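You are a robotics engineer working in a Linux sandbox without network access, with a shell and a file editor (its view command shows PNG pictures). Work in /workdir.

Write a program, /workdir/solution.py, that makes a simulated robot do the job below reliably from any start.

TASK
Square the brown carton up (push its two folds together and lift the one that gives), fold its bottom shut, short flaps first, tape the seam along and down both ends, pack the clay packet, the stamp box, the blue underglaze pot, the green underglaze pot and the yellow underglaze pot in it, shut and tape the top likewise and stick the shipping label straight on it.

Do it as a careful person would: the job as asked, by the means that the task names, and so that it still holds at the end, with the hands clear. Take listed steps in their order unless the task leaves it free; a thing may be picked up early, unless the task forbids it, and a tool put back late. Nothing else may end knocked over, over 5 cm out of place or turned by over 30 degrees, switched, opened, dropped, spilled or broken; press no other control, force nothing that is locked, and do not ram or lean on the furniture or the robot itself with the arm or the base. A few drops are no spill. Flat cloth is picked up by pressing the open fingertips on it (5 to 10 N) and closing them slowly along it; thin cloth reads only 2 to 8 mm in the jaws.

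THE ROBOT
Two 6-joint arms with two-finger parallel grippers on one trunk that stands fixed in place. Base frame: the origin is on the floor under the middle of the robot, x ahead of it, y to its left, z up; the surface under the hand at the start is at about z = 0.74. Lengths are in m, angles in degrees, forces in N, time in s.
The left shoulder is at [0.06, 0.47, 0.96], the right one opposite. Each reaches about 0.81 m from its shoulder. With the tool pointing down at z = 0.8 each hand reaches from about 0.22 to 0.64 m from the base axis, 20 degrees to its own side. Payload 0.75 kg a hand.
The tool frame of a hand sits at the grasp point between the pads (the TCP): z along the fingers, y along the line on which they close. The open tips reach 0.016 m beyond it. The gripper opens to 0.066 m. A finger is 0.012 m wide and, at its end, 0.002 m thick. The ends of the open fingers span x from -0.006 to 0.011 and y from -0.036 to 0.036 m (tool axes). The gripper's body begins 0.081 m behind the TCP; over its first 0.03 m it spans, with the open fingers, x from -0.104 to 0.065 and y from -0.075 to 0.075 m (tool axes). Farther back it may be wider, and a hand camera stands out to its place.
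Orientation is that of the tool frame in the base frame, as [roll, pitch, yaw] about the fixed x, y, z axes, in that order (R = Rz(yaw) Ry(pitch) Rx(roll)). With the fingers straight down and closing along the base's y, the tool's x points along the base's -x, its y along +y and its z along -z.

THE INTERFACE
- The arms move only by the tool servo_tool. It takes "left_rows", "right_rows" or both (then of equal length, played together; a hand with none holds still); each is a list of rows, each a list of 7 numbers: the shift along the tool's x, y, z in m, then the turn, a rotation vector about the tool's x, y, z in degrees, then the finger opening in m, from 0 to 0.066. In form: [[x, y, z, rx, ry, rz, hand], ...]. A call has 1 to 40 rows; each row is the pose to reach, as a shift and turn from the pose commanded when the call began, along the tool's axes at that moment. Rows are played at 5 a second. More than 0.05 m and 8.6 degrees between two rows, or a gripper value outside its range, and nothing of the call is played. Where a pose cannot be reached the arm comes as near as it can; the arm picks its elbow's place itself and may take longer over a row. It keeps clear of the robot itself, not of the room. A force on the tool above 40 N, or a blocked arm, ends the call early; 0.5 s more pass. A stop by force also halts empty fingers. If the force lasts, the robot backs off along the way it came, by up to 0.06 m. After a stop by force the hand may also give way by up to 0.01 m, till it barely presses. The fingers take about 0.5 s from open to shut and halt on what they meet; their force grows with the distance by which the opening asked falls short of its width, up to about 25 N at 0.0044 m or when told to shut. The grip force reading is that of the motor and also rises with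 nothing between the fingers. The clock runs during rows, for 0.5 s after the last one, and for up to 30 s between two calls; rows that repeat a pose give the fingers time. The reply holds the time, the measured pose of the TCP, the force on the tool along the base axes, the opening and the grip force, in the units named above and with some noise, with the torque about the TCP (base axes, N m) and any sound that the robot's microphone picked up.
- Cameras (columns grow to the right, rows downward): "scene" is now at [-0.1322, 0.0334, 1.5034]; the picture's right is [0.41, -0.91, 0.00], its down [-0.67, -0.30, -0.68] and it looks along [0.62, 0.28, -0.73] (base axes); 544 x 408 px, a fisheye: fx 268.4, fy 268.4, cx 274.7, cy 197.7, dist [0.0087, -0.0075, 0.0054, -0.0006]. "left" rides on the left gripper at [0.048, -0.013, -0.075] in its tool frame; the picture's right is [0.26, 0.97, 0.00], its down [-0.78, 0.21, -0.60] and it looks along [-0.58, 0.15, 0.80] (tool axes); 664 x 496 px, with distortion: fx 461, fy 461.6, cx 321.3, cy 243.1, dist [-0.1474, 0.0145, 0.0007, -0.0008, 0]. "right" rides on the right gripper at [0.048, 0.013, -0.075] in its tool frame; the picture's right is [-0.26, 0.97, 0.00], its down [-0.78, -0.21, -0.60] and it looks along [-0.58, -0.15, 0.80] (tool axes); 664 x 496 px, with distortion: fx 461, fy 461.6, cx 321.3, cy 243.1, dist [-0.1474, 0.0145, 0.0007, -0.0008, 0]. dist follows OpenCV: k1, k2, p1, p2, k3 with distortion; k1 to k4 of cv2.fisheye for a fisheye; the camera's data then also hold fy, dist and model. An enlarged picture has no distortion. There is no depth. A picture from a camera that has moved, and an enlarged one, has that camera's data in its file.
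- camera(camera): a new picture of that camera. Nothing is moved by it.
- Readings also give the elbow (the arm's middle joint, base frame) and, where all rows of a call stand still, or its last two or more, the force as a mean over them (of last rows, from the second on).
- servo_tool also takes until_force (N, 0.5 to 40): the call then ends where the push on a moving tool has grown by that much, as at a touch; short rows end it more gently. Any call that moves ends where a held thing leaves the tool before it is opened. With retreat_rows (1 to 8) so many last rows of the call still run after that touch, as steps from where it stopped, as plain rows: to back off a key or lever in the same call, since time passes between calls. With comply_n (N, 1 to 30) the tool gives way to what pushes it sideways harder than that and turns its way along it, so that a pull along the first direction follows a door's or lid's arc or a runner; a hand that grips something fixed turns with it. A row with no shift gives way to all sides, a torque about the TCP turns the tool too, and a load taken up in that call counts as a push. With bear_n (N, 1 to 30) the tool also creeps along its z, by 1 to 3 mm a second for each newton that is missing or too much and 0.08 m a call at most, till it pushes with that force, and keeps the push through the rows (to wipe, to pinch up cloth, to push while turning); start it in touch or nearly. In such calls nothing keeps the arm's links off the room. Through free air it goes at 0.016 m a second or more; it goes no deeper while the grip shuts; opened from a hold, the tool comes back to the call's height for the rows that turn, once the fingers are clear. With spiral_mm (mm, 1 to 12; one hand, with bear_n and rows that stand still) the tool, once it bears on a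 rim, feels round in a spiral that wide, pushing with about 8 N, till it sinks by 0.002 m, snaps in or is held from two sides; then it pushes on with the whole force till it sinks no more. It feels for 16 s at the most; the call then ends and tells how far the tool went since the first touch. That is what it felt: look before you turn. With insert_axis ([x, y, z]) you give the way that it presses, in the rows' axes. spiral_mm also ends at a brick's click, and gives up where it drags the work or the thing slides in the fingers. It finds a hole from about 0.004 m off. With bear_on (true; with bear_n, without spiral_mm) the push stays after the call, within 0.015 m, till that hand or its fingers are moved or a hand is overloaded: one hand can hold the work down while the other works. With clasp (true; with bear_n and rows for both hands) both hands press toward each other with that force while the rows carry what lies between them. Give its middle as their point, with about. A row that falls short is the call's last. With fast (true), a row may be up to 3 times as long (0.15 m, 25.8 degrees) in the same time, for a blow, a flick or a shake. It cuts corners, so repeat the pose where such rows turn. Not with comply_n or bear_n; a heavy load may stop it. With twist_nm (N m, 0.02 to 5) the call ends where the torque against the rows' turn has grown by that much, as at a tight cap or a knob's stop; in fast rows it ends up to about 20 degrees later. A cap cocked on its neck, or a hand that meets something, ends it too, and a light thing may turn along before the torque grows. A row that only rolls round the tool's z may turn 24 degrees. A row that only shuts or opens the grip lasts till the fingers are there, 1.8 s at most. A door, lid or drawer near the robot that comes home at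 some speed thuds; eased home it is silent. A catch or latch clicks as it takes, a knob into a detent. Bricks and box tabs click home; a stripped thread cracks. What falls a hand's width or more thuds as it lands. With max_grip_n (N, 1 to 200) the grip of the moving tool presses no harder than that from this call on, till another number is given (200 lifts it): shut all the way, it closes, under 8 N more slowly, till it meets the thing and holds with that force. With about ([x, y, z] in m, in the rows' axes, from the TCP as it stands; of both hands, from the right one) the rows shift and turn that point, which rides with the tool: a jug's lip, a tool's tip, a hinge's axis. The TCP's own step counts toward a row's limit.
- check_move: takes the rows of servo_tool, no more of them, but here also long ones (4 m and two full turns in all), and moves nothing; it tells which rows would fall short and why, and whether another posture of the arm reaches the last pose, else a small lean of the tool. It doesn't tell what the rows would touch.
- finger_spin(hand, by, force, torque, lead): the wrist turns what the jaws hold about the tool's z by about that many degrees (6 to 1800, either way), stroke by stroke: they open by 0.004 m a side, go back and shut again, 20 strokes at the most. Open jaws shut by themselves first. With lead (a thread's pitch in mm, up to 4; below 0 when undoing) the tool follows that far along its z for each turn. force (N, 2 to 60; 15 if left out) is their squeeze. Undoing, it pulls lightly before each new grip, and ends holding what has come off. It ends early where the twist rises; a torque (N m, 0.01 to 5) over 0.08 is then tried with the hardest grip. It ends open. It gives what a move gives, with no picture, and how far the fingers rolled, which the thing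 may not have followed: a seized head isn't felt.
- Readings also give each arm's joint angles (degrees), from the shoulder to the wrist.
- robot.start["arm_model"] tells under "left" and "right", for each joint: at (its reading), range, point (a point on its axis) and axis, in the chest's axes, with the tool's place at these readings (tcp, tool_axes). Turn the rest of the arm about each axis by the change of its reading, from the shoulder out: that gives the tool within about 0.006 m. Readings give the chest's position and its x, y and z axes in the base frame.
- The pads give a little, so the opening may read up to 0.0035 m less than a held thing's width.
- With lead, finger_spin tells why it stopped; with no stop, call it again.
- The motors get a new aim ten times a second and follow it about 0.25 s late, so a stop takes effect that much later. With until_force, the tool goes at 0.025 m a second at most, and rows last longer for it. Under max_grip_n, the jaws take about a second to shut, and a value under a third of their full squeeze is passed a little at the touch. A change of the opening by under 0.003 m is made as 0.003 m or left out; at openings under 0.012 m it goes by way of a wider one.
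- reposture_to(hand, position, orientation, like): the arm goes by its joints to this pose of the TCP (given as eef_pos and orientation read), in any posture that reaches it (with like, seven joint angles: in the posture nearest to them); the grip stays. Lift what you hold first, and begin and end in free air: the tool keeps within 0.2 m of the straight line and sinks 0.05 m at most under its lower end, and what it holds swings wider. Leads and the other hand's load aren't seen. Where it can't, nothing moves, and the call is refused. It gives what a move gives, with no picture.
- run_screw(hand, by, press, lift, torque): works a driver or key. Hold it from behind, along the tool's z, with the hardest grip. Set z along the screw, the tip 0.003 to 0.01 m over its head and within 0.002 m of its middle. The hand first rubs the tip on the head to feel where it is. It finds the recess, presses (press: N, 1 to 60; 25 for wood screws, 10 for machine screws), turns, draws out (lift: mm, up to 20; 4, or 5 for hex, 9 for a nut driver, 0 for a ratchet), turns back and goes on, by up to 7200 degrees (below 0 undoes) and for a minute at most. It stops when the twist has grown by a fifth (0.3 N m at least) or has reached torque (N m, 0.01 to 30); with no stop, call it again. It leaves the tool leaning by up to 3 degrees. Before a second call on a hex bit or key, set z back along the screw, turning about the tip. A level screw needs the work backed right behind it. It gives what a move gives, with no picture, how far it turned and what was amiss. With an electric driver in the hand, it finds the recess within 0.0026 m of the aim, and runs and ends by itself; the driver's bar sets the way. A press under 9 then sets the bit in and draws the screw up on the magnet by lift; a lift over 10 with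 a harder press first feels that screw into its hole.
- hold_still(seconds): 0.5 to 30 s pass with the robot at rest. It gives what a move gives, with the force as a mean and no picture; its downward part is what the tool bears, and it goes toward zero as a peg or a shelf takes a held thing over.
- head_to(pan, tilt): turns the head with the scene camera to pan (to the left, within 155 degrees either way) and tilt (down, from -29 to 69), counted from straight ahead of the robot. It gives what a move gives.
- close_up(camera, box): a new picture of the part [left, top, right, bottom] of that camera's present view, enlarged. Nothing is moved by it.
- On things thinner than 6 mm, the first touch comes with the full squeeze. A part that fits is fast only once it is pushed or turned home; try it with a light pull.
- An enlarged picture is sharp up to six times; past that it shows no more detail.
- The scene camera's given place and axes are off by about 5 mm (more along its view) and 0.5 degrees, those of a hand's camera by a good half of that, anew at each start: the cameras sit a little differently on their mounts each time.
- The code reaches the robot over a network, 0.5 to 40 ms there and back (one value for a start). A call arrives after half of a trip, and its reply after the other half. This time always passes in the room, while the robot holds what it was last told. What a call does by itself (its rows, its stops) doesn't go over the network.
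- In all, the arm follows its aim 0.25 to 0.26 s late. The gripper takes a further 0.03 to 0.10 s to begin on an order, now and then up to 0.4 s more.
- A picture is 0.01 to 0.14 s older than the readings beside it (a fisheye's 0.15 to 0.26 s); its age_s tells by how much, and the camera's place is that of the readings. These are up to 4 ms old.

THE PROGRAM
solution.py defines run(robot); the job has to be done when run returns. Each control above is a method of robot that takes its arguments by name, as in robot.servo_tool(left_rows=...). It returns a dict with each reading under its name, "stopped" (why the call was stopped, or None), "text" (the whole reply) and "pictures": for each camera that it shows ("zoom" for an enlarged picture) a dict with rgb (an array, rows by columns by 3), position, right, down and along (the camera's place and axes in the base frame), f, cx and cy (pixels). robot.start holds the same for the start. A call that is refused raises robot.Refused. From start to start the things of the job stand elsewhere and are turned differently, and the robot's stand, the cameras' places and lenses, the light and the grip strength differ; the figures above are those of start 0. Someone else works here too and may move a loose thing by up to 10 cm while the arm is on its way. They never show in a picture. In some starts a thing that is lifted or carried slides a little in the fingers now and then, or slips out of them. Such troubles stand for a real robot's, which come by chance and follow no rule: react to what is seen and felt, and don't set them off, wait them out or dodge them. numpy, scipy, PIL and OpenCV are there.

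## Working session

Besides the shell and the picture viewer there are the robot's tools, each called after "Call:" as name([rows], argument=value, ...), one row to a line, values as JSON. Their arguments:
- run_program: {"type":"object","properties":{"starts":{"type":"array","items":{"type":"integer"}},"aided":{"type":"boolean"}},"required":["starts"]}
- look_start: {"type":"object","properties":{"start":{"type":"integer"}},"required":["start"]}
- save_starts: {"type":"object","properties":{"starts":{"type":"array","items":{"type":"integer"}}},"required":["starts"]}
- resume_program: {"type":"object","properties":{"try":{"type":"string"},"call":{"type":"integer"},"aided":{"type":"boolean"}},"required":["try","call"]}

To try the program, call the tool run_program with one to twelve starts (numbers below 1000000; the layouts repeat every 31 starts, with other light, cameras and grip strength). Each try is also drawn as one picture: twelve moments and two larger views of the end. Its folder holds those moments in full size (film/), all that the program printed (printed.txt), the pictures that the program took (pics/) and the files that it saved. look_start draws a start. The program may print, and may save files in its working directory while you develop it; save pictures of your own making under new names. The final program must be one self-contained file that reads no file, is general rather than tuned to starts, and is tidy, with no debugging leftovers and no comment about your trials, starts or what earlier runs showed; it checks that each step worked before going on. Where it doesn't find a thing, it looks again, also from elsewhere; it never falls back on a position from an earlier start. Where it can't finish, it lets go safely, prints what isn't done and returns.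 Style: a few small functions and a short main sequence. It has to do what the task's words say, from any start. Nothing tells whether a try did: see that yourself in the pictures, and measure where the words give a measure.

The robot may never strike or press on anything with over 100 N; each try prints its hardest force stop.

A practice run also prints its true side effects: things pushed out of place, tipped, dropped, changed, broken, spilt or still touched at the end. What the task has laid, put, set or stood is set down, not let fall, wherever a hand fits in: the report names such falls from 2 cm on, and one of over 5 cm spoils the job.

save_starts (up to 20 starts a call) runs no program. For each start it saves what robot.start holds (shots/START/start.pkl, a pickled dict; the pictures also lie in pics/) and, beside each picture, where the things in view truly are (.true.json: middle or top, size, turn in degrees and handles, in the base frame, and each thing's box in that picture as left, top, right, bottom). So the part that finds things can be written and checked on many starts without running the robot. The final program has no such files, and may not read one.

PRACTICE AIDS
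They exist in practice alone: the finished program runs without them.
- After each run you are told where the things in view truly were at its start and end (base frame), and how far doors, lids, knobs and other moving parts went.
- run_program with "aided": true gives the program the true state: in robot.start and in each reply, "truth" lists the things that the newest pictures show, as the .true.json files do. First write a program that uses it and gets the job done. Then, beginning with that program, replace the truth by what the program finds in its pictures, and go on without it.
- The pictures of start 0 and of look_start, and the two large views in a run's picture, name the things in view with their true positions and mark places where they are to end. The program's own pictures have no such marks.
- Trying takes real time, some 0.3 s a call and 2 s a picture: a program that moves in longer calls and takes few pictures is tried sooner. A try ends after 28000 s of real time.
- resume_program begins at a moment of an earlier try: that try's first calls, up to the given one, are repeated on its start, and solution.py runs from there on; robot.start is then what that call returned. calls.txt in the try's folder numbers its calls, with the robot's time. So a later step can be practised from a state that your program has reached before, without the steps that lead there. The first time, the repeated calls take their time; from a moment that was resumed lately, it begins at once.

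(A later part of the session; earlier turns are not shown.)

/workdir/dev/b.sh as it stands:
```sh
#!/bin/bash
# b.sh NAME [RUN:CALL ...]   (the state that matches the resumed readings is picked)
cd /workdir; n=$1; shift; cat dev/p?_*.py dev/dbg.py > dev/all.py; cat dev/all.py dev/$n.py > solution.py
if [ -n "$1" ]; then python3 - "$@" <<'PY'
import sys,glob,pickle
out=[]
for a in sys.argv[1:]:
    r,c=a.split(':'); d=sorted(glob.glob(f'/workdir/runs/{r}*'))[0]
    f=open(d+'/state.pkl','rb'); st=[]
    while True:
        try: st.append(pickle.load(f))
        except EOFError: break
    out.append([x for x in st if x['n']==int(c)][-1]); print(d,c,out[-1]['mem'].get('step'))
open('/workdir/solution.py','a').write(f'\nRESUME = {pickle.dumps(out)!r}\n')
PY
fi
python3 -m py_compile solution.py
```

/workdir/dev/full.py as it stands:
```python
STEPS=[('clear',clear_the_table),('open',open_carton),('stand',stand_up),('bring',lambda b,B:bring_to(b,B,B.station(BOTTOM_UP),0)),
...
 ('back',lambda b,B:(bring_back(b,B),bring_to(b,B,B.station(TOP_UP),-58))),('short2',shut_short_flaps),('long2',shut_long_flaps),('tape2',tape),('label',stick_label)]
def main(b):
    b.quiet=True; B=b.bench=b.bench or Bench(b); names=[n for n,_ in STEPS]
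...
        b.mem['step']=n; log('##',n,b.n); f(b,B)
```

View /workdir/tmp/m.png

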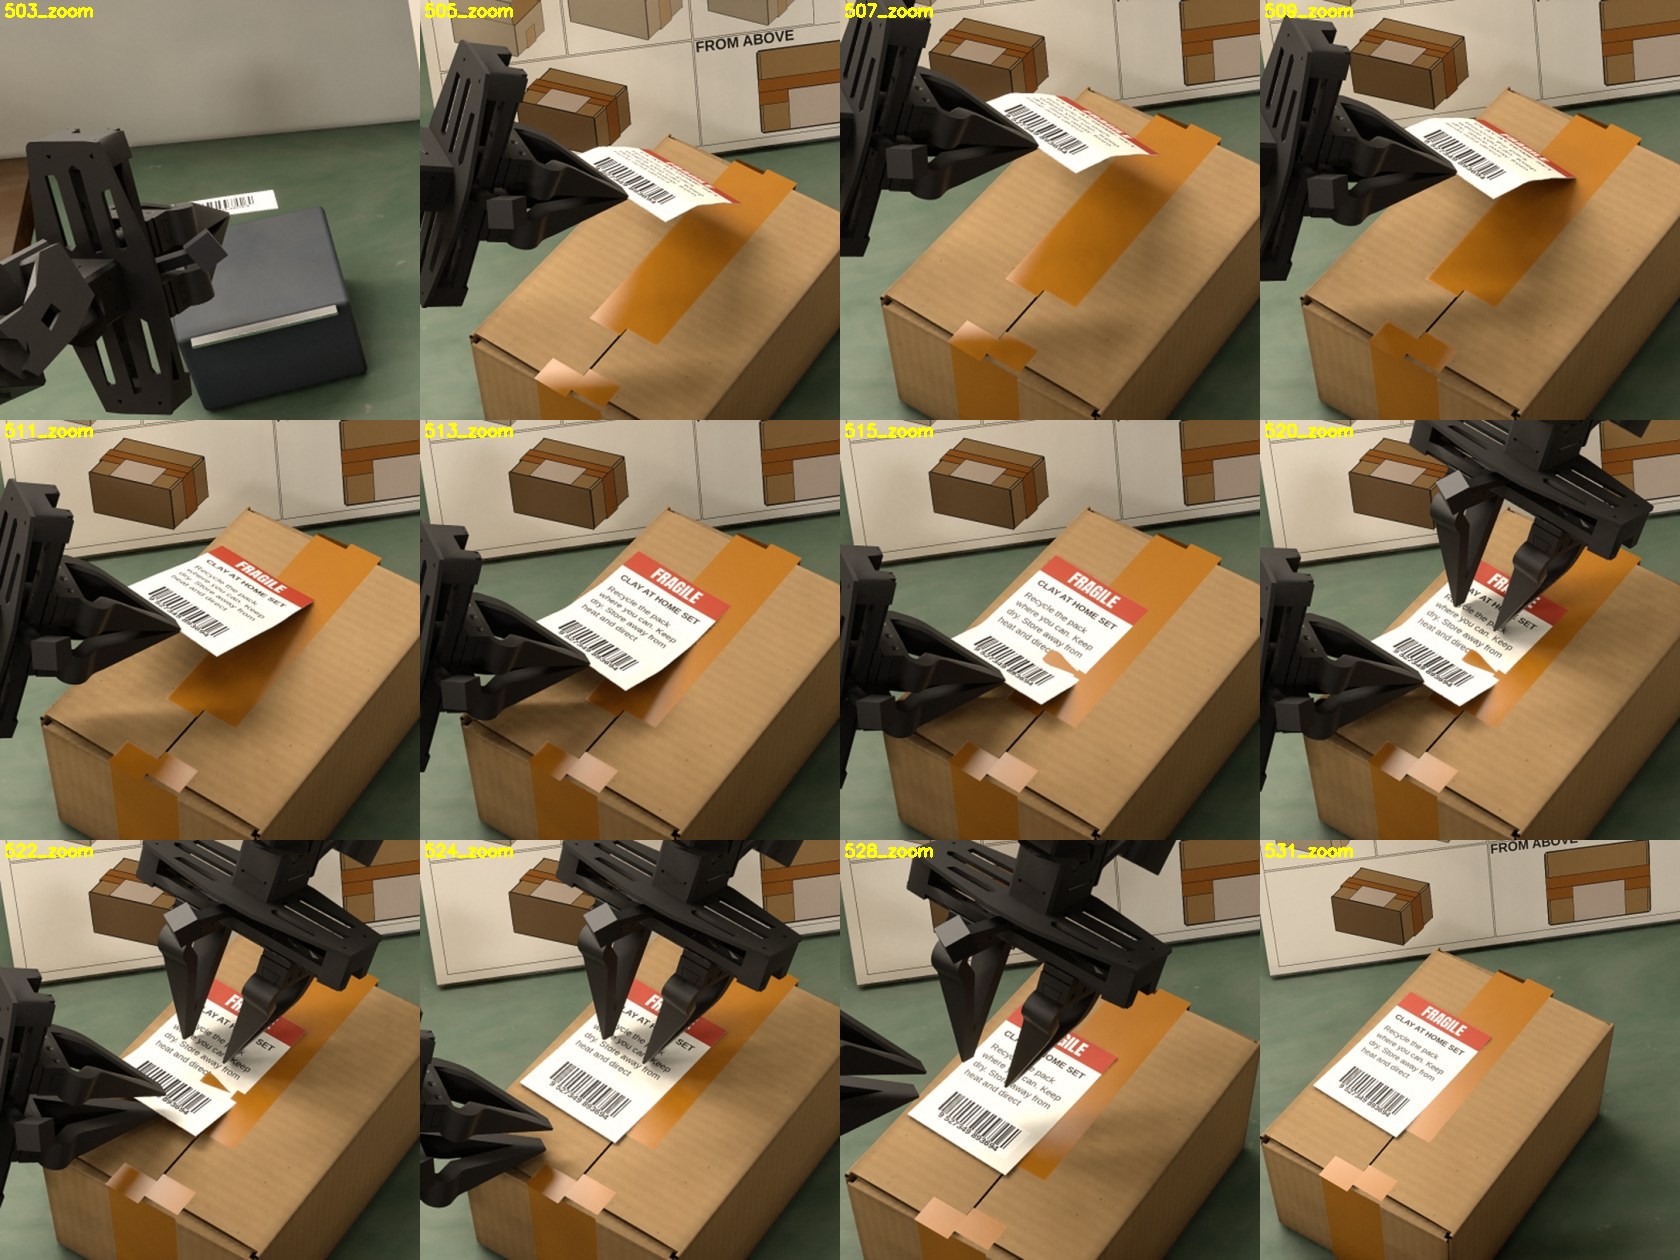

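```bash
cd /workdir; wc -l dev/p?_*.py dev/full.py dev/dbg.py; cat dev/p0_base.py
```

```text
  351 dev/p0_base.py
  471 dev/p1_sight.py
  158 dev/p2_flat.py
  101 dev/p2_moves.py
  168 dev/p3_flaps.py
  165 dev/p4_tape.py
  204 dev/p5_items.py
   57 dev/p6_label.py
    7 dev/full.py
  136 dev/dbg.py
 1818 total
from collections import namedtuple
from functools import partial
from itertools import chain, product

import cv2
import numpy as np
from scipy.optimize import least_squares
from scipy.spatial.transform import Rotation

TABLE = 0.74
X, Y, Z = np.eye(3)
ZERO = np.zeros(3)


class Failure(Exception):
    """A step did not work."""


class Dropped(Failure):
    """What a hand carried has slipped out of it."""


# ---------------------------------------------------------------- geometry

def vec(*values):
    return np.array(values, float)


def norm(v):
    return float(np.linalg.norm(v))


def unit(v):
    return np.asarray(v, float) / norm(v)


def cos(degrees):
    return np.cos(np.radians(degrees))


def sin(degrees):
    return np.sin(np.radians(degrees))


def wrap(degrees, period=360):
    return (degrees + period / 2) % period - period / 2


def heading(degrees):
    return X * cos(degrees) + Y * sin(degrees)


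def azimuth(v):
    return float(np.degrees(np.arctan2(v[1], v[0])))


def level(p, z=0.0):
    return vec(p[0], p[1], z)


def turned(rotvec):
    return Rotation.from_rotvec(rotvec, degrees=True).as_matrix()


def rot(axis, degrees):
    return turned(unit(axis) * degrees)


def rotvec(R):
    return Rotation.from_matrix(R).as_rotvec(degrees=True)


def frame(z, y=None, x=None):
    """Tool axes with the fingers along z, and y or x as near as can be to the one given."""
    z = unit(z)
    y = unit(np.cross(z, x) if y is None else y - np.dot(y, z) * z)
    return np.column_stack([np.cross(y, z), y, z])


def sloped(direction, degrees):
    """A level direction, tipped down."""
    return direction * cos(degrees) - Z * sin(degrees)


DOWN = frame(-Z, Y)


# ---------------------------------------------------------------- arms

UPPER_ARM, FOREARM, HAND, BEND = 0.3058, 0.3, 0.1997, 11.27
TIP, OPEN, REACH = 0.016, 0.066, 0.58
JOINT_RANGE = np.array([[-172, 172], [-100, 68], [5, 175], [-172, 172], [-102, 124], [-172, 172]])
STIFFNESS = vec(75, 230, 160, 100, 170, 12)
FRICTION = vec(0.25, 0.5, 0.38, 0.14, 0.12, 0.38)
SAG = vec(0, 0.4, 0.1, 0, 0, 0)

# A waypoint: place, axes, opening, and the force that the hand is to exert. None keeps what was.
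Way = namedtuple('Way', 'p R grip push', defaults=(None,) * 4)


class Arm:
    """The readings, the aim and the kinematics of one arm."""

    def __init__(self, side, reply):
        self.side, self.sign = side, 1 if side == 'left' else -1
        self.shoulder = vec(0.06, 0.47 * self.sign, 0.96)
        self.hold(0, ZERO, ZERO)
        self.read(reply)
        self.aim_here(min(self.width, OPEN))

    def read(self, reply):
        key = self.side + '_'
        if key + 'eef_pos' in reply:
            self.p = np.array(reply[key + 'eef_pos'])
            self.R = Rotation.from_euler('xyz', reply[key + 'orientation'], degrees=True).as_matrix()
            self.force = np.array(reply[key + 'contact_force'])
            self.width = reply[key + 'width']
            self.q = np.array(reply[key + 'joint angles'])[[0, 1, 3, 4, 5, 6]]

    def hold(self, weight, middle, lever):
        """The weight in the hand, its middle and the point that pushes (tool axes)."""
        self.weight, self.middle, self.lever = weight, middle, lever

    def aim_here(self, grip):
        self.goal = Way(self.p, self.R, grip, ZERO)
        self.command = (self.p, self.R)
        self.goal_q, self.slack = self.q, np.zeros(6)

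    def chain(self, q):
        """The tool's place and axes, the joints' axes and a point on each."""
        base = rot(Z, -self.sign * q[0])
        elbow = self.shoulder + base @ rot(Y, q[1] + BEND) @ Z * UPPER_ARM
        fore = base @ rot(Y, q[1] + q[2])
        wrist = elbow + fore @ Z * FOREARM
        roll = fore @ rot(Z, -self.sign * q[3])
        R = roll @ rot(Y, q[4]) @ rot(Z, -self.sign * q[5])
        axes = [-self.sign * Z, base @ Y, base @ Y, -self.sign * fore @ Z, roll @ Y, -self.sign * R @ Z]
        return wrist + R @ Z * HAND, R, np.array(axes), np.array([self.shoulder] * 2 + [elbow] + [wrist] * 3)

    def solve(self, p, R, near=None):
        """Joint angles for a pose (those nearest to near, else with the wrist bent down), or None."""
        w = p - R @ Z * HAND - self.shoulder
        d = norm(w)
        if not 0.1 < d < UPPER_ARM + FOREARM - 0.003:
            return None
        lean = np.degrees(np.arctan2(norm(w[:2]), w[2]))
        upper = lean - np.degrees(np.arccos((UPPER_ARM ** 2 + d * d - FOREARM ** 2) / (2 * UPPER_ARM * d))) - BEND
        fore = lean + np.degrees(np.arccos((FOREARM ** 2 + d * d - UPPER_ARM ** 2) / (2 * FOREARM * d)))
        M = (rot(Z, azimuth(w)) @ rot(Y, fore)).T @ R
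        found = []
        for s in (1, -1):
            q = vec(-self.sign * azimuth(w), upper, fore - upper, -self.sign * azimuth(s * M[:, 2]),
                    s * np.degrees(np.arccos(np.clip(M[2, 2], -1, 1))), -self.sign * azimuth(s * M[2] * (-1, 1, 1)))
            if np.all((q > JOINT_RANGE[:, 0]) & (q < JOINT_RANGE[:, 1])):
                found.append(q)
        return min(found, key=lambda q: q[4] < 0 if near is None else norm(q - near), default=None)

    def compensate(self, way):
        """The pose to command so that the soft joints come to rest at way and exert its push."""
        q = self.solve(way.p, way.R, self.goal_q)
        if q is None:
            return way.p, way.R
        self.slack = np.clip(self.slack + (q - self.goal_q) * 4, -FRICTION, FRICTION)
        self.goal_q = q
        _, _, axes, points = self.chain(q)
        torque = sum(np.sum(axes * np.cross(way.p + way.R @ at - points, force), axis=1)
                     for at, force in ((self.lever, way.push), (self.middle, Z * self.weight)))
        return self.chain(q + self.slack - SAG + np.degrees(torque / STIFFNESS))[:2]

    def trim(self, gain=0.8):
        """Take what the free arm misses its goal by as an offset of the command."""
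        p, R = self.command
        self.command = (p + gain * (self.p - self.goal.p), turned(gain * rotvec(self.R @ self.goal.R.T)) @ R)

    def tip(self):
        return self.p + self.R @ Z * TIP

    def reaches(self, way):
        """Whether the arm gets there at ease, with its wrist bent down."""
        if not 0.2 < norm(way.p - way.R @ Z * HAND - self.shoulder) < 0.594:
            return False
        q = self.solve(way.p, way.R)
        return q is not None and q[1] < 66.5 and 15 < q[4] < 118 and abs(q[5]) < 150

    def touch(self, point, R, grip=None, push=None):
        """The waypoint with the fingertips at point; the hand leans from R as far as its reach needs."""
        axis = np.cross(R @ Z, point - self.shoulder)
        for lean in range(45):
            leant = rot(axis, lean) @ R
            wrist = point - leant @ Z * (HAND + TIP) - self.shoulder
            if norm(wrist) < REACH + min(0, 0.15 * (wrist[2] + 0.03)):
                break
        return Way(point - leant @ Z * TIP, leant, grip, push)


def between(a, b, t):
    return Way(a.p + (b.p - a.p) * t, turned(rotvec(b.R @ a.R.T) * t) @ a.R, b.grip, a.push + (b.push - a.push) * t)


def at_tip(point, R, grip=None, push=None, across=0.0):
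    """The waypoint that puts the fingertips (or the point across from their middle) at point."""
    return Way(point - R @ vec(0, across, TIP), R, grip, push)


class Robot:
    """Both arms and the cameras."""

    def __init__(self, api):
        self.api = api
        self.left, self.right = Arm('left', api.start), Arm('right', api.start)
        self.arms = (self.left, self.right)
        self.scene, self.correction, self.heard = None, None, []

    def call(self, name, **arguments):
        reply = getattr(self.api, name)(**arguments)
        for arm in self.arms:
            arm.read(reply)
        self.heard += [sound for line in reply['text'].splitlines() if line.startswith('heard:') for sound in line[6:].replace(',', ' ').split()]
        return reply

    def move(self, paths, speed=0.08, turn=30, **options):
        """Play {arm: waypoints} together, waypoint by waypoint. False if the arms were stopped."""
        paths = {arm: [path] if isinstance(path, Way) else list(path) for arm, path in paths.items()}
        steps, last = [], {arm: arm.goal for arm in paths}
        for i in range(max(map(len, paths.values()))):
            ends = {arm: Way(*(old if new is None else new for new, old in zip(path[min(i, len(path) - 1)], last[arm])))
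                    for arm, path in paths.items()}
            seconds = max(max(norm(ends[a].p - last[a].p) / speed, norm(rotvec(ends[a].R @ last[a].R.T)) / turn,
                              norm(ends[a].push - last[a].push) / 15) for a in paths)
            count = max(1, int(np.ceil(seconds * 5 - 1e-6)))
            steps += [{a: between(last[a], ends[a], (k + 1) / count) for a in paths} for k in range(count)]
            last = ends
        while steps:
            part, steps = steps[:34], steps[34:]
            stopped = self.play(part, options)
            if stopped and 'held thing' not in stopped:
                return False
            if stopped and any(arm.weight and arm.side in stopped for arm in paths):
                raise Dropped('a thing slipped out of the hand')
            if stopped:
                steps = part[np.argmin([sum(norm(step[arm].p - arm.p) for arm in paths) for step in part]) + 1:] + steps
        return True

    def play(self, steps, options):
        tracks = {arm: [(*arm.compensate(step[arm]), step[arm].grip) for step in steps] for arm in steps[0]}
        gap = max(max(norm(t[0][0] - a.command[0]) / 0.045, norm(rotvec(t[0][1] @ a.command[1].T)) / 8)
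                  for a, t in tracks.items())
        rows = {}
        for arm, track in tracks.items():
            p0, R0 = arm.command
            first = [(*between(Way(p0, R0, 0, ZERO), Way(*track[0][:2], 0, ZERO), k / np.ceil(gap))[:2], track[0][2])
                     for k in range(1, int(np.ceil(gap)))]
            rows[arm.side + '_rows'] = [[*map(float, R0.T @ (p - p0)), *map(float, rotvec(R0.T @ R)), float(grip)]
                                        for p, R, grip in first + track]
        reply = self.call('servo_tool', **rows, **options)
        for arm, track in tracks.items():
            arm.goal, arm.command = steps[-1][arm], track[-1][:2]
            if reply['stopped']:
                arm.aim_here(arm.goal.grip)
        return reply['stopped']

    def fly(self, paths, speed=0.17, turn=36):
        """A move through free air."""
        if not self.move(paths, speed, turn):
            raise Failure('an arm met something on its way')
        for arm in paths:
            arm.trim()

    def swing(self, goals, speed=0.17, near=None):
        """Go to {arm: waypoint} by the joints."""
        goals = {arm: arm.touch(way.p + way.R @ Z * TIP, *way[1:]) if arm.solve(way.p, way.R) is None else way for arm, way in goals.items()}
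        ends = {arm: arm.solve(way.p, way.R, near) for arm, way in goals.items()}
        if any(q is None for q in ends.values()):
            raise Failure('a pose is out of reach')
        poses = {arm: [arm.chain(arm.goal_q + (q - arm.goal_q) * t)[:2] for t in np.linspace(0, 1, 201)]
                 for arm, q in ends.items()}
        pace = np.max([[max(norm(b[0] - a[0]) / speed, norm(rotvec(b[1] @ a[1].T)) / 36) for a, b in zip(ps, ps[1:])]
                       for ps in poses.values()], axis=0).cumsum()
        marks = np.searchsorted(pace, np.linspace(0, pace[-1], int(pace[-1] * 5.5) + 2)[1:] - 1e-9) + 1
        self.fly({arm: [Way(*ps[k], goals[arm].grip, goals[arm].push) for k in marks] for arm, ps in poses.items()},
                 speed * 1.1, 39)

    def look(self, pan=-8, tilt=52):
        """Turn the head, and check its camera on the base plate."""
        self.call('head_to', pan=pan, tilt=tilt)
        picture = self.call('camera', camera='scene')['pictures']['scene']
        self.correction = calibration(picture)
        self.scene = corrected(picture, *self.correction)

    def picture(self, arm):
        return corrected(self.call('camera', camera=arm.side)['pictures'][arm.side], gains=self.correction[2])

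    def zoom(self, point, radius):
        """An enlarged picture from the head's camera of what lies within radius of point."""
        u, v = project(self.scene, point)[0]
        half = radius / norm(point - self.scene['position']) * self.scene['f']
        height, width = self.scene['rgb'].shape[:2]
        box = [max(0, u - half), max(0, v - half), min(width - 1, u + half), min(height - 1, v + half)]
        return corrected(self.call('close_up', camera='scene', box=[int(b) for b in box])['pictures']['zoom'], *self.correction)

    def rest(self, *arms):
        """Take these arms up and out of the way."""
        goals = {arm: Way(vec(0.3, 0.47 * arm.sign, 1.08), DOWN, OPEN, ZERO) for arm in arms}
        if all(norm(arm.goal.p - way.p) < 0.001 for arm, way in goals.items()):
            return
        low = [arm for arm in arms if arm.goal.p[2] < 1.0]
        if low:
            self.fly({arm: arm.touch(level(arm.tip(), min(1.02, arm.p[2] + 0.12)), arm.goal.R, None, ZERO) for arm in low})
        self.swing(goals)

    def find(self, name, finder, point, radius, free=()):
        """What finder makes of a picture round point; failing that, with the free arms away and the head turned."""
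        for attempt in range(3):
            if attempt:
                if free:
                    self.rest(*free)
                self.look(-8 + 12 * (-1) ** attempt, 52 + 2 * attempt)
            found = finder(self.zoom(point, radius + 0.05 * attempt))
            if found:
                return found
        raise Failure(f'the {name} is not to be seen')


# ---------------------------------------------------------------- cameras

def lens(picture):
    matrix = np.array([[picture['f'], 0, picture['cx']], [0, picture.get('fy', picture['f']), picture['cy']], [0, 0, 1]])
    axes = np.array([picture['right'], picture['down'], picture['along']], float)
    return matrix, np.array(picture.get('dist', np.zeros(5)), float), axes


def project(picture, points):
    matrix, dist, axes = lens(picture)
    q = (np.reshape(points, (-1, 3)) - picture['position']) @ axes.T
    flat = q[:, :2] / np.maximum(q[:, 2:], 1e-3)
    if picture.get('model') == 'fisheye':
        return cv2.fisheye.distortPoints(flat[:, None], matrix, dist)[:, 0]
    r2 = np.minimum(np.sum(flat ** 2, axis=1, keepdims=True), 2)
    return flat * (1 + dist[0] * r2 + dist[1] * r2 ** 2) * matrix.diagonal()[:2] + matrix[:2, 2]


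def rays(picture, pixels):
    matrix, dist, axes = lens(picture)
    undistort = cv2.fisheye.undistortPoints if picture.get('model') == 'fisheye' else cv2.undistortPoints
    flat = undistort(np.array(pixels, float).reshape(-1, 1, 2), matrix, dist)[:, 0]
    return flat @ axes[:2] + axes[2]


def on_level(picture, pixels, z):
    d = rays(picture, pixels)
    return picture['position'] + d * ((z - picture['position'][2]) / d[:, 2:])
```

```bash
cd /workdir; cat dev/p4_tape.py dev/full.py dev/f.sh
```

```text
# ---------------------------------------------------------------- the tape gun

NOSE, GUN_MIDDLE = vec(0.195, 0, -0.029), vec(0.058, 0.01, 0)
PIVOT = 36
# By how much the roller gives way for each newton, as the handle twists in the jaws.
GIVE = 0.0023
GUN_GRIP = Way(vec(0, 0, -0.002), frame(sloped(X, 90 - PIVOT), x=X))


def with_gun(point, place, axes, grip=0, push=None, held=GUN_GRIP):
    """The waypoint that brings that point of the gun to place."""
    return Way(place + axes @ (held.p - point), axes @ held.R, grip, push)


def on_its_nose(grip_point, yaw, tilt, grip=0, push=None):
    """The gun tipped up from where it lies. Up to PIVOT it turns between the fingers of the upright hand."""
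    way = with_gun(NOSE, grip_point + rot(Z, yaw) @ NOSE, rot(Z, yaw) @ rot(Y, tilt), grip, push)
    return way._replace(R=rot(Z, yaw) @ rot(Y, max(tilt, PIVOT)) @ GUN_GRIP.R)


def tipping_place(arm, gun):
    """Where, drawn back and turned as little as can be, the wrist can tip the gun up."""
    for change, back in sorted(product(range(-20, 21), np.arange(0, 0.17, 0.02)), key=lambda pair: abs(pair[0]) + 150 * pair[1]):
        place = Place(gun.p - heading(gun.yaw) * back, gun.yaw + change)
        ways = [on_its_nose(gun.p, place.yaw, 0), on_its_nose(*place[:2], 0), on_its_nose(*place[:2], PIVOT), raised(place)]
        joints = [arm.solve(*way[:2]) for way in ways]
        if all(q is not None and q[2] > 32 and q[4] > 0 and abs(q[5]) < 170 and abs(q[5] - joints[0][5]) < 90 for q in joints):
            return place
    raise Failure('the tape gun is out of reach')


def raised(place):
    way = on_its_nose(*place[:2], 50)
    return way._replace(p=way.p + Z * 0.08 - heading(place.yaw) * 0.03, push=ZERO)


def gun_aloft(box):
    return with_gun(GUN_GRIP.p, vec(0.4, -0.4, 1.14), rot(Z, azimuth(box.t) + 90) @ rot(Y, 55))


def grip_gun(bot, bench):
    """Take the handle lightly. Where the gun lies and where it is to be tipped up."""
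    right, gun = bot.right, bench.see_gun()
    for _ in range(5):
        place = tipping_place(right, gun)
        log('   gun', mm(gun.p), round(gun.yaw), mm(place.p - gun.p), round(place.yaw - gun.yaw))
        way = on_its_nose(gun.p, place.yaw, 0, 0.056)
        bot.swing({right: right.touch(way.p + Z * 0.12, way.R, 0.056)})
        bot.fly({right: way._replace(p=way.p + Z * 0.055)})
        if bot.move({right: way}, 0.05, until_force=20) and bot.move({right: [Way(grip=0)] * 7}, max_grip_n=12) and 0.018 < right.width < 0.031:
            log('   gun grip', right)
            return gun, place
        let_go(bot, right, 0.056, way.p[2] + 0.12)
        bot.rest(right)
        gun = bench.see_gun()
    raise Failure('the tape gun cannot be picked up')


def take_gun(bot, place, box):
    right = bot.right
    bot.move({right: [on_its_nose(*place[:2], tilt, 0, Z * 2.5) for tilt in (1, 12, 24, PIVOT)]}, 0.06)
    bot.move({right: [Way()] * 4}, max_grip_n=200)
    right.hold(4.5, *(GUN_GRIP.R.T @ (point - GUN_GRIP.p) for point in (GUN_MIDDLE, ROLLER)))
    bot.fly({right: raised(place)}, 0.1)
    bot.swing({right: gun_aloft(box)})


def put_gun_back(bot, gun, place, box):
    right = bot.right
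    bot.fly({right: gun_aloft(box)})
    bot.swing({right: raised(place)})
    bot.move({right: on_its_nose(*place[:2], PIVOT, 0, -Z * 2)}, 0.06)
    right.hold(0, ZERO, ZERO)
    bot.move({right: [on_its_nose(*place[:2], tilt, 0, -Z * 2) for tilt in (PIVOT, PIVOT, PIVOT, 24, 12, 0, 0)]
              + [on_its_nose(gun.p, place.yaw, 0, 0, ZERO)]}, 0.06, max_grip_n=12)
    bot.move({right: [Way(grip=0.05)] * 3}, max_grip_n=200)
    bot.fly({right: right.touch(right.goal.p + Z * 0.12, right.goal.R)})


class Roller:
    """Steers the gun's roller in the carton's axes: along the seam, across it and up."""

    def __init__(self, bot, box):
        self.bot, self.arm, self.top = bot, bot.right, box.top
        self.axes = np.column_stack([box.t, box.s, Z])
        self.held, self.miss, self.aim = GUN_GRIP, ZERO, ZERO

    def way(self, along, up, pitch, ahead=0, down=0):
        """The handle is raised by pitch from the way that the gun rolls. Where the arm's reach needs it, the gun leans or is less pitched."""
        t, s, _ = self.axes.T
        self.aim, push = self.top + self.axes @ (along, 0, up), t * ahead - Z * down
        for ease in np.linspace(0, 1, 60):
            angle = np.interp(ease, (0.2, 1), (pitch, 80))
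            axes = frame(-s, x=-t * cos(angle) - Z * sin(angle)) @ rot(Y, np.interp(pitch, (30, 100), (4, 0)) + min(6, 30 * ease))
            soft = axes @ unit(np.cross(Z, ROLLER))
            way = with_gun(ROLLER, self.aim - self.miss + soft * (soft @ push) * GIVE, axes, 0, push, self.held)
            if norm(way.p - way.R @ Z * HAND - self.arm.shoulder) < 0.592:
                break
        return way

    def go(self, *poses, speed=0.045):
        for pose in poses:
            if not self.bot.move({self.arm: [self.way(*pose)]}, speed):
                raise Failure('the tape gun is stuck')
            rep(self.bot, Box(self.top, *self.axes.T[:2]), mm(pose[:2]) + ' ' + ii(pose[2:]))

    def see_hanging(self):
        """Measure how the gun really hangs from the hand."""
        arm, held = self.arm, self.held
        axes = arm.R @ held.R.T
        origin = arm.p - axes @ held.p
        origin, axes = self.bot.find('tape gun', lambda picture: find_held_gun(picture, origin, axes, held.p), origin + axes @ X * 0.11, 0.135)
        self.held = Way(axes.T @ (arm.p - origin), axes.T @ arm.R)
        arm.lever = self.held.R.T @ (ROLLER - self.held.p)
        log(self.bot.n, 'seen', mm((origin + axes @ ROLLER - self.top) @ self.axes), 'held', mm(self.held.p - GUN_GRIP.p), ii(rotvec(GUN_GRIP.R @ self.held.R.T)))

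    def steer(self, along=0.0):
        """Make up for what the roller misses the seam by, and for that share of what it is behind or ahead."""
        seen = find_roller(self.bot.zoom(self.aim, 0.11), self.aim, *self.axes.T[:2])
        if seen:
            self.miss = self.miss + self.axes @ ((seen.p - self.aim) @ self.axes * (along, 0.6, 0))
            log(self.bot.n, 'seen', mm((seen.p - self.top) @ self.axes), 'miss', mm(self.miss @ self.axes))


def roll_tape(bot, box):
    """Up the far end, along the seam and down the near end, the left hand keeping the carton shut and in place."""
    left, right = bot.arms
    roller = Roller(bot, box)
    bot.fly({right: roller.way(-0.1, 0.06, 110)}, 0.12)
    for _ in range(2):
        roller.see_hanging()
        bot.fly({right: roller.way(-0.11, 0.05, 110)}, 0.05)
    roller.go((-0.155, 0.04, 115), (-0.15, -0.042, 132), speed=0.1)
    roller.go((-0.126, -0.042, 132), (-0.125, -0.032, 132, 9))
    roller.go((-0.125, 0.002, 128, 8), (-0.125, 0.008, 124, 1), (-0.12, 0.034, 116), (-0.092, 0.028, 108), (-0.092, 0.014, 103, 1, 9))
    roller.steer()
    roller.go((-0.06, 0.014, 94, 1, 9))
    roller.go((-0.015, 0.014, 82, 1, 9))
    slant = frame(sloped(rot(Z, -54) @ -box.t, 48), x=-X)
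    bot.fly({left: [Way(push=ZERO), Way(left.goal.p + Z * 0.03 + box.t * 0.02), Way(left.goal.p + Z * 0.05 + box.t * 0.06 + box.s * 0.12),
                    left.touch(box.top + box.s * 0.16 + Z * 0.05, slant, 0)]})
    roller.steer()
    roller.go((0.04, 0.012, 64, 1, 9))
    for along, pitch in ((0.075, 42), (0.09, 35)):
        roller.go((along, 0.012, pitch, 1, 8))
        roller.steer(0.9)
    roller.go((0.104, 0.012, 32, 0, 7), (0.106, 0.012, 30, 0, 1))
    spot = box.top - box.t * 0.03 + box.s * 0.03
    bot.fly({left: left.touch(spot + Z * 0.04, slant)})
    bot.move({left: left.touch(spot + Z * 0.003, slant, 0, -Z * 15)}, 0.04)
    roller.go((0.136, 0.01, 28), (0.136, -0.014, 24), (0.126, -0.016, 23), (0.126, -0.02, 23, -6), (0.126, -0.045, 23, -6))
    roller.go((0.126, -0.045, 45, -5), (0.126, -0.045, 60, -4))
    roller.go((0.17, -0.04, 60), (0.17, 0.07, 75), speed=0.1)
    bot.fly({left: [Way(push=ZERO), Way(left.goal.p + Z * 0.03), Way(left.goal.p + Z * 0.1 + Y * 0.15)]})


def tape(bot, bench):
    gun, place = grip_gun(bot, bench)
    take_gun(bot, place, bench.box)
    box = bench.box._replace(top=bench.box.top + Z * BOARD)
    roll_tape(bot, box)
    put_gun_back(bot, gun, place, box)
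    far_view(bot, box)
STEPS=[('clear',clear_the_table),('open',open_carton),('stand',stand_up),('bring',lambda b,B:bring_to(b,B,B.station(BOTTOM_UP),0)),
 ('spread',lambda b,B:(spread_long_flaps(b,B.box),bring_to(b,B,B.station(BOTTOM_UP),-15))),('short',shut_short_flaps),('long',shut_long_flaps),('tape',tape),('flip',turn_over),('flare',flare),('pack',pack_all),
 ('back',lambda b,B:(bring_back(b,B),bring_to(b,B,B.station(TOP_UP),-58))),('short2',shut_short_flaps),('long2',shut_long_flaps),('tape2',tape),('label',stick_label)]
def main(b):
    b.quiet=True; B=b.bench=b.bench or Bench(b); names=[n for n,_ in STEPS]
    for n,f in STEPS[names.index(FIRST or b.mem.get('step','clear')):names.index(b.mem['step'] if LAST=='=' else LAST or names[-1])+1]:
        b.mem['step']=n; log('##',n,b.n); f(b,B)
#!/bin/bash
# f.sh LAST|- [FIRST|-] [RUN:CALL ...] : build the full sequence; LAST '=' runs only the resumed step
cd /workdir; l=$1; f=$2; shift; shift; dev/b.sh full "$@"; printf "\nFIRST='%s'; LAST='%s'\n" "${f/-/}" "${l/-/}" >> solution.py
```

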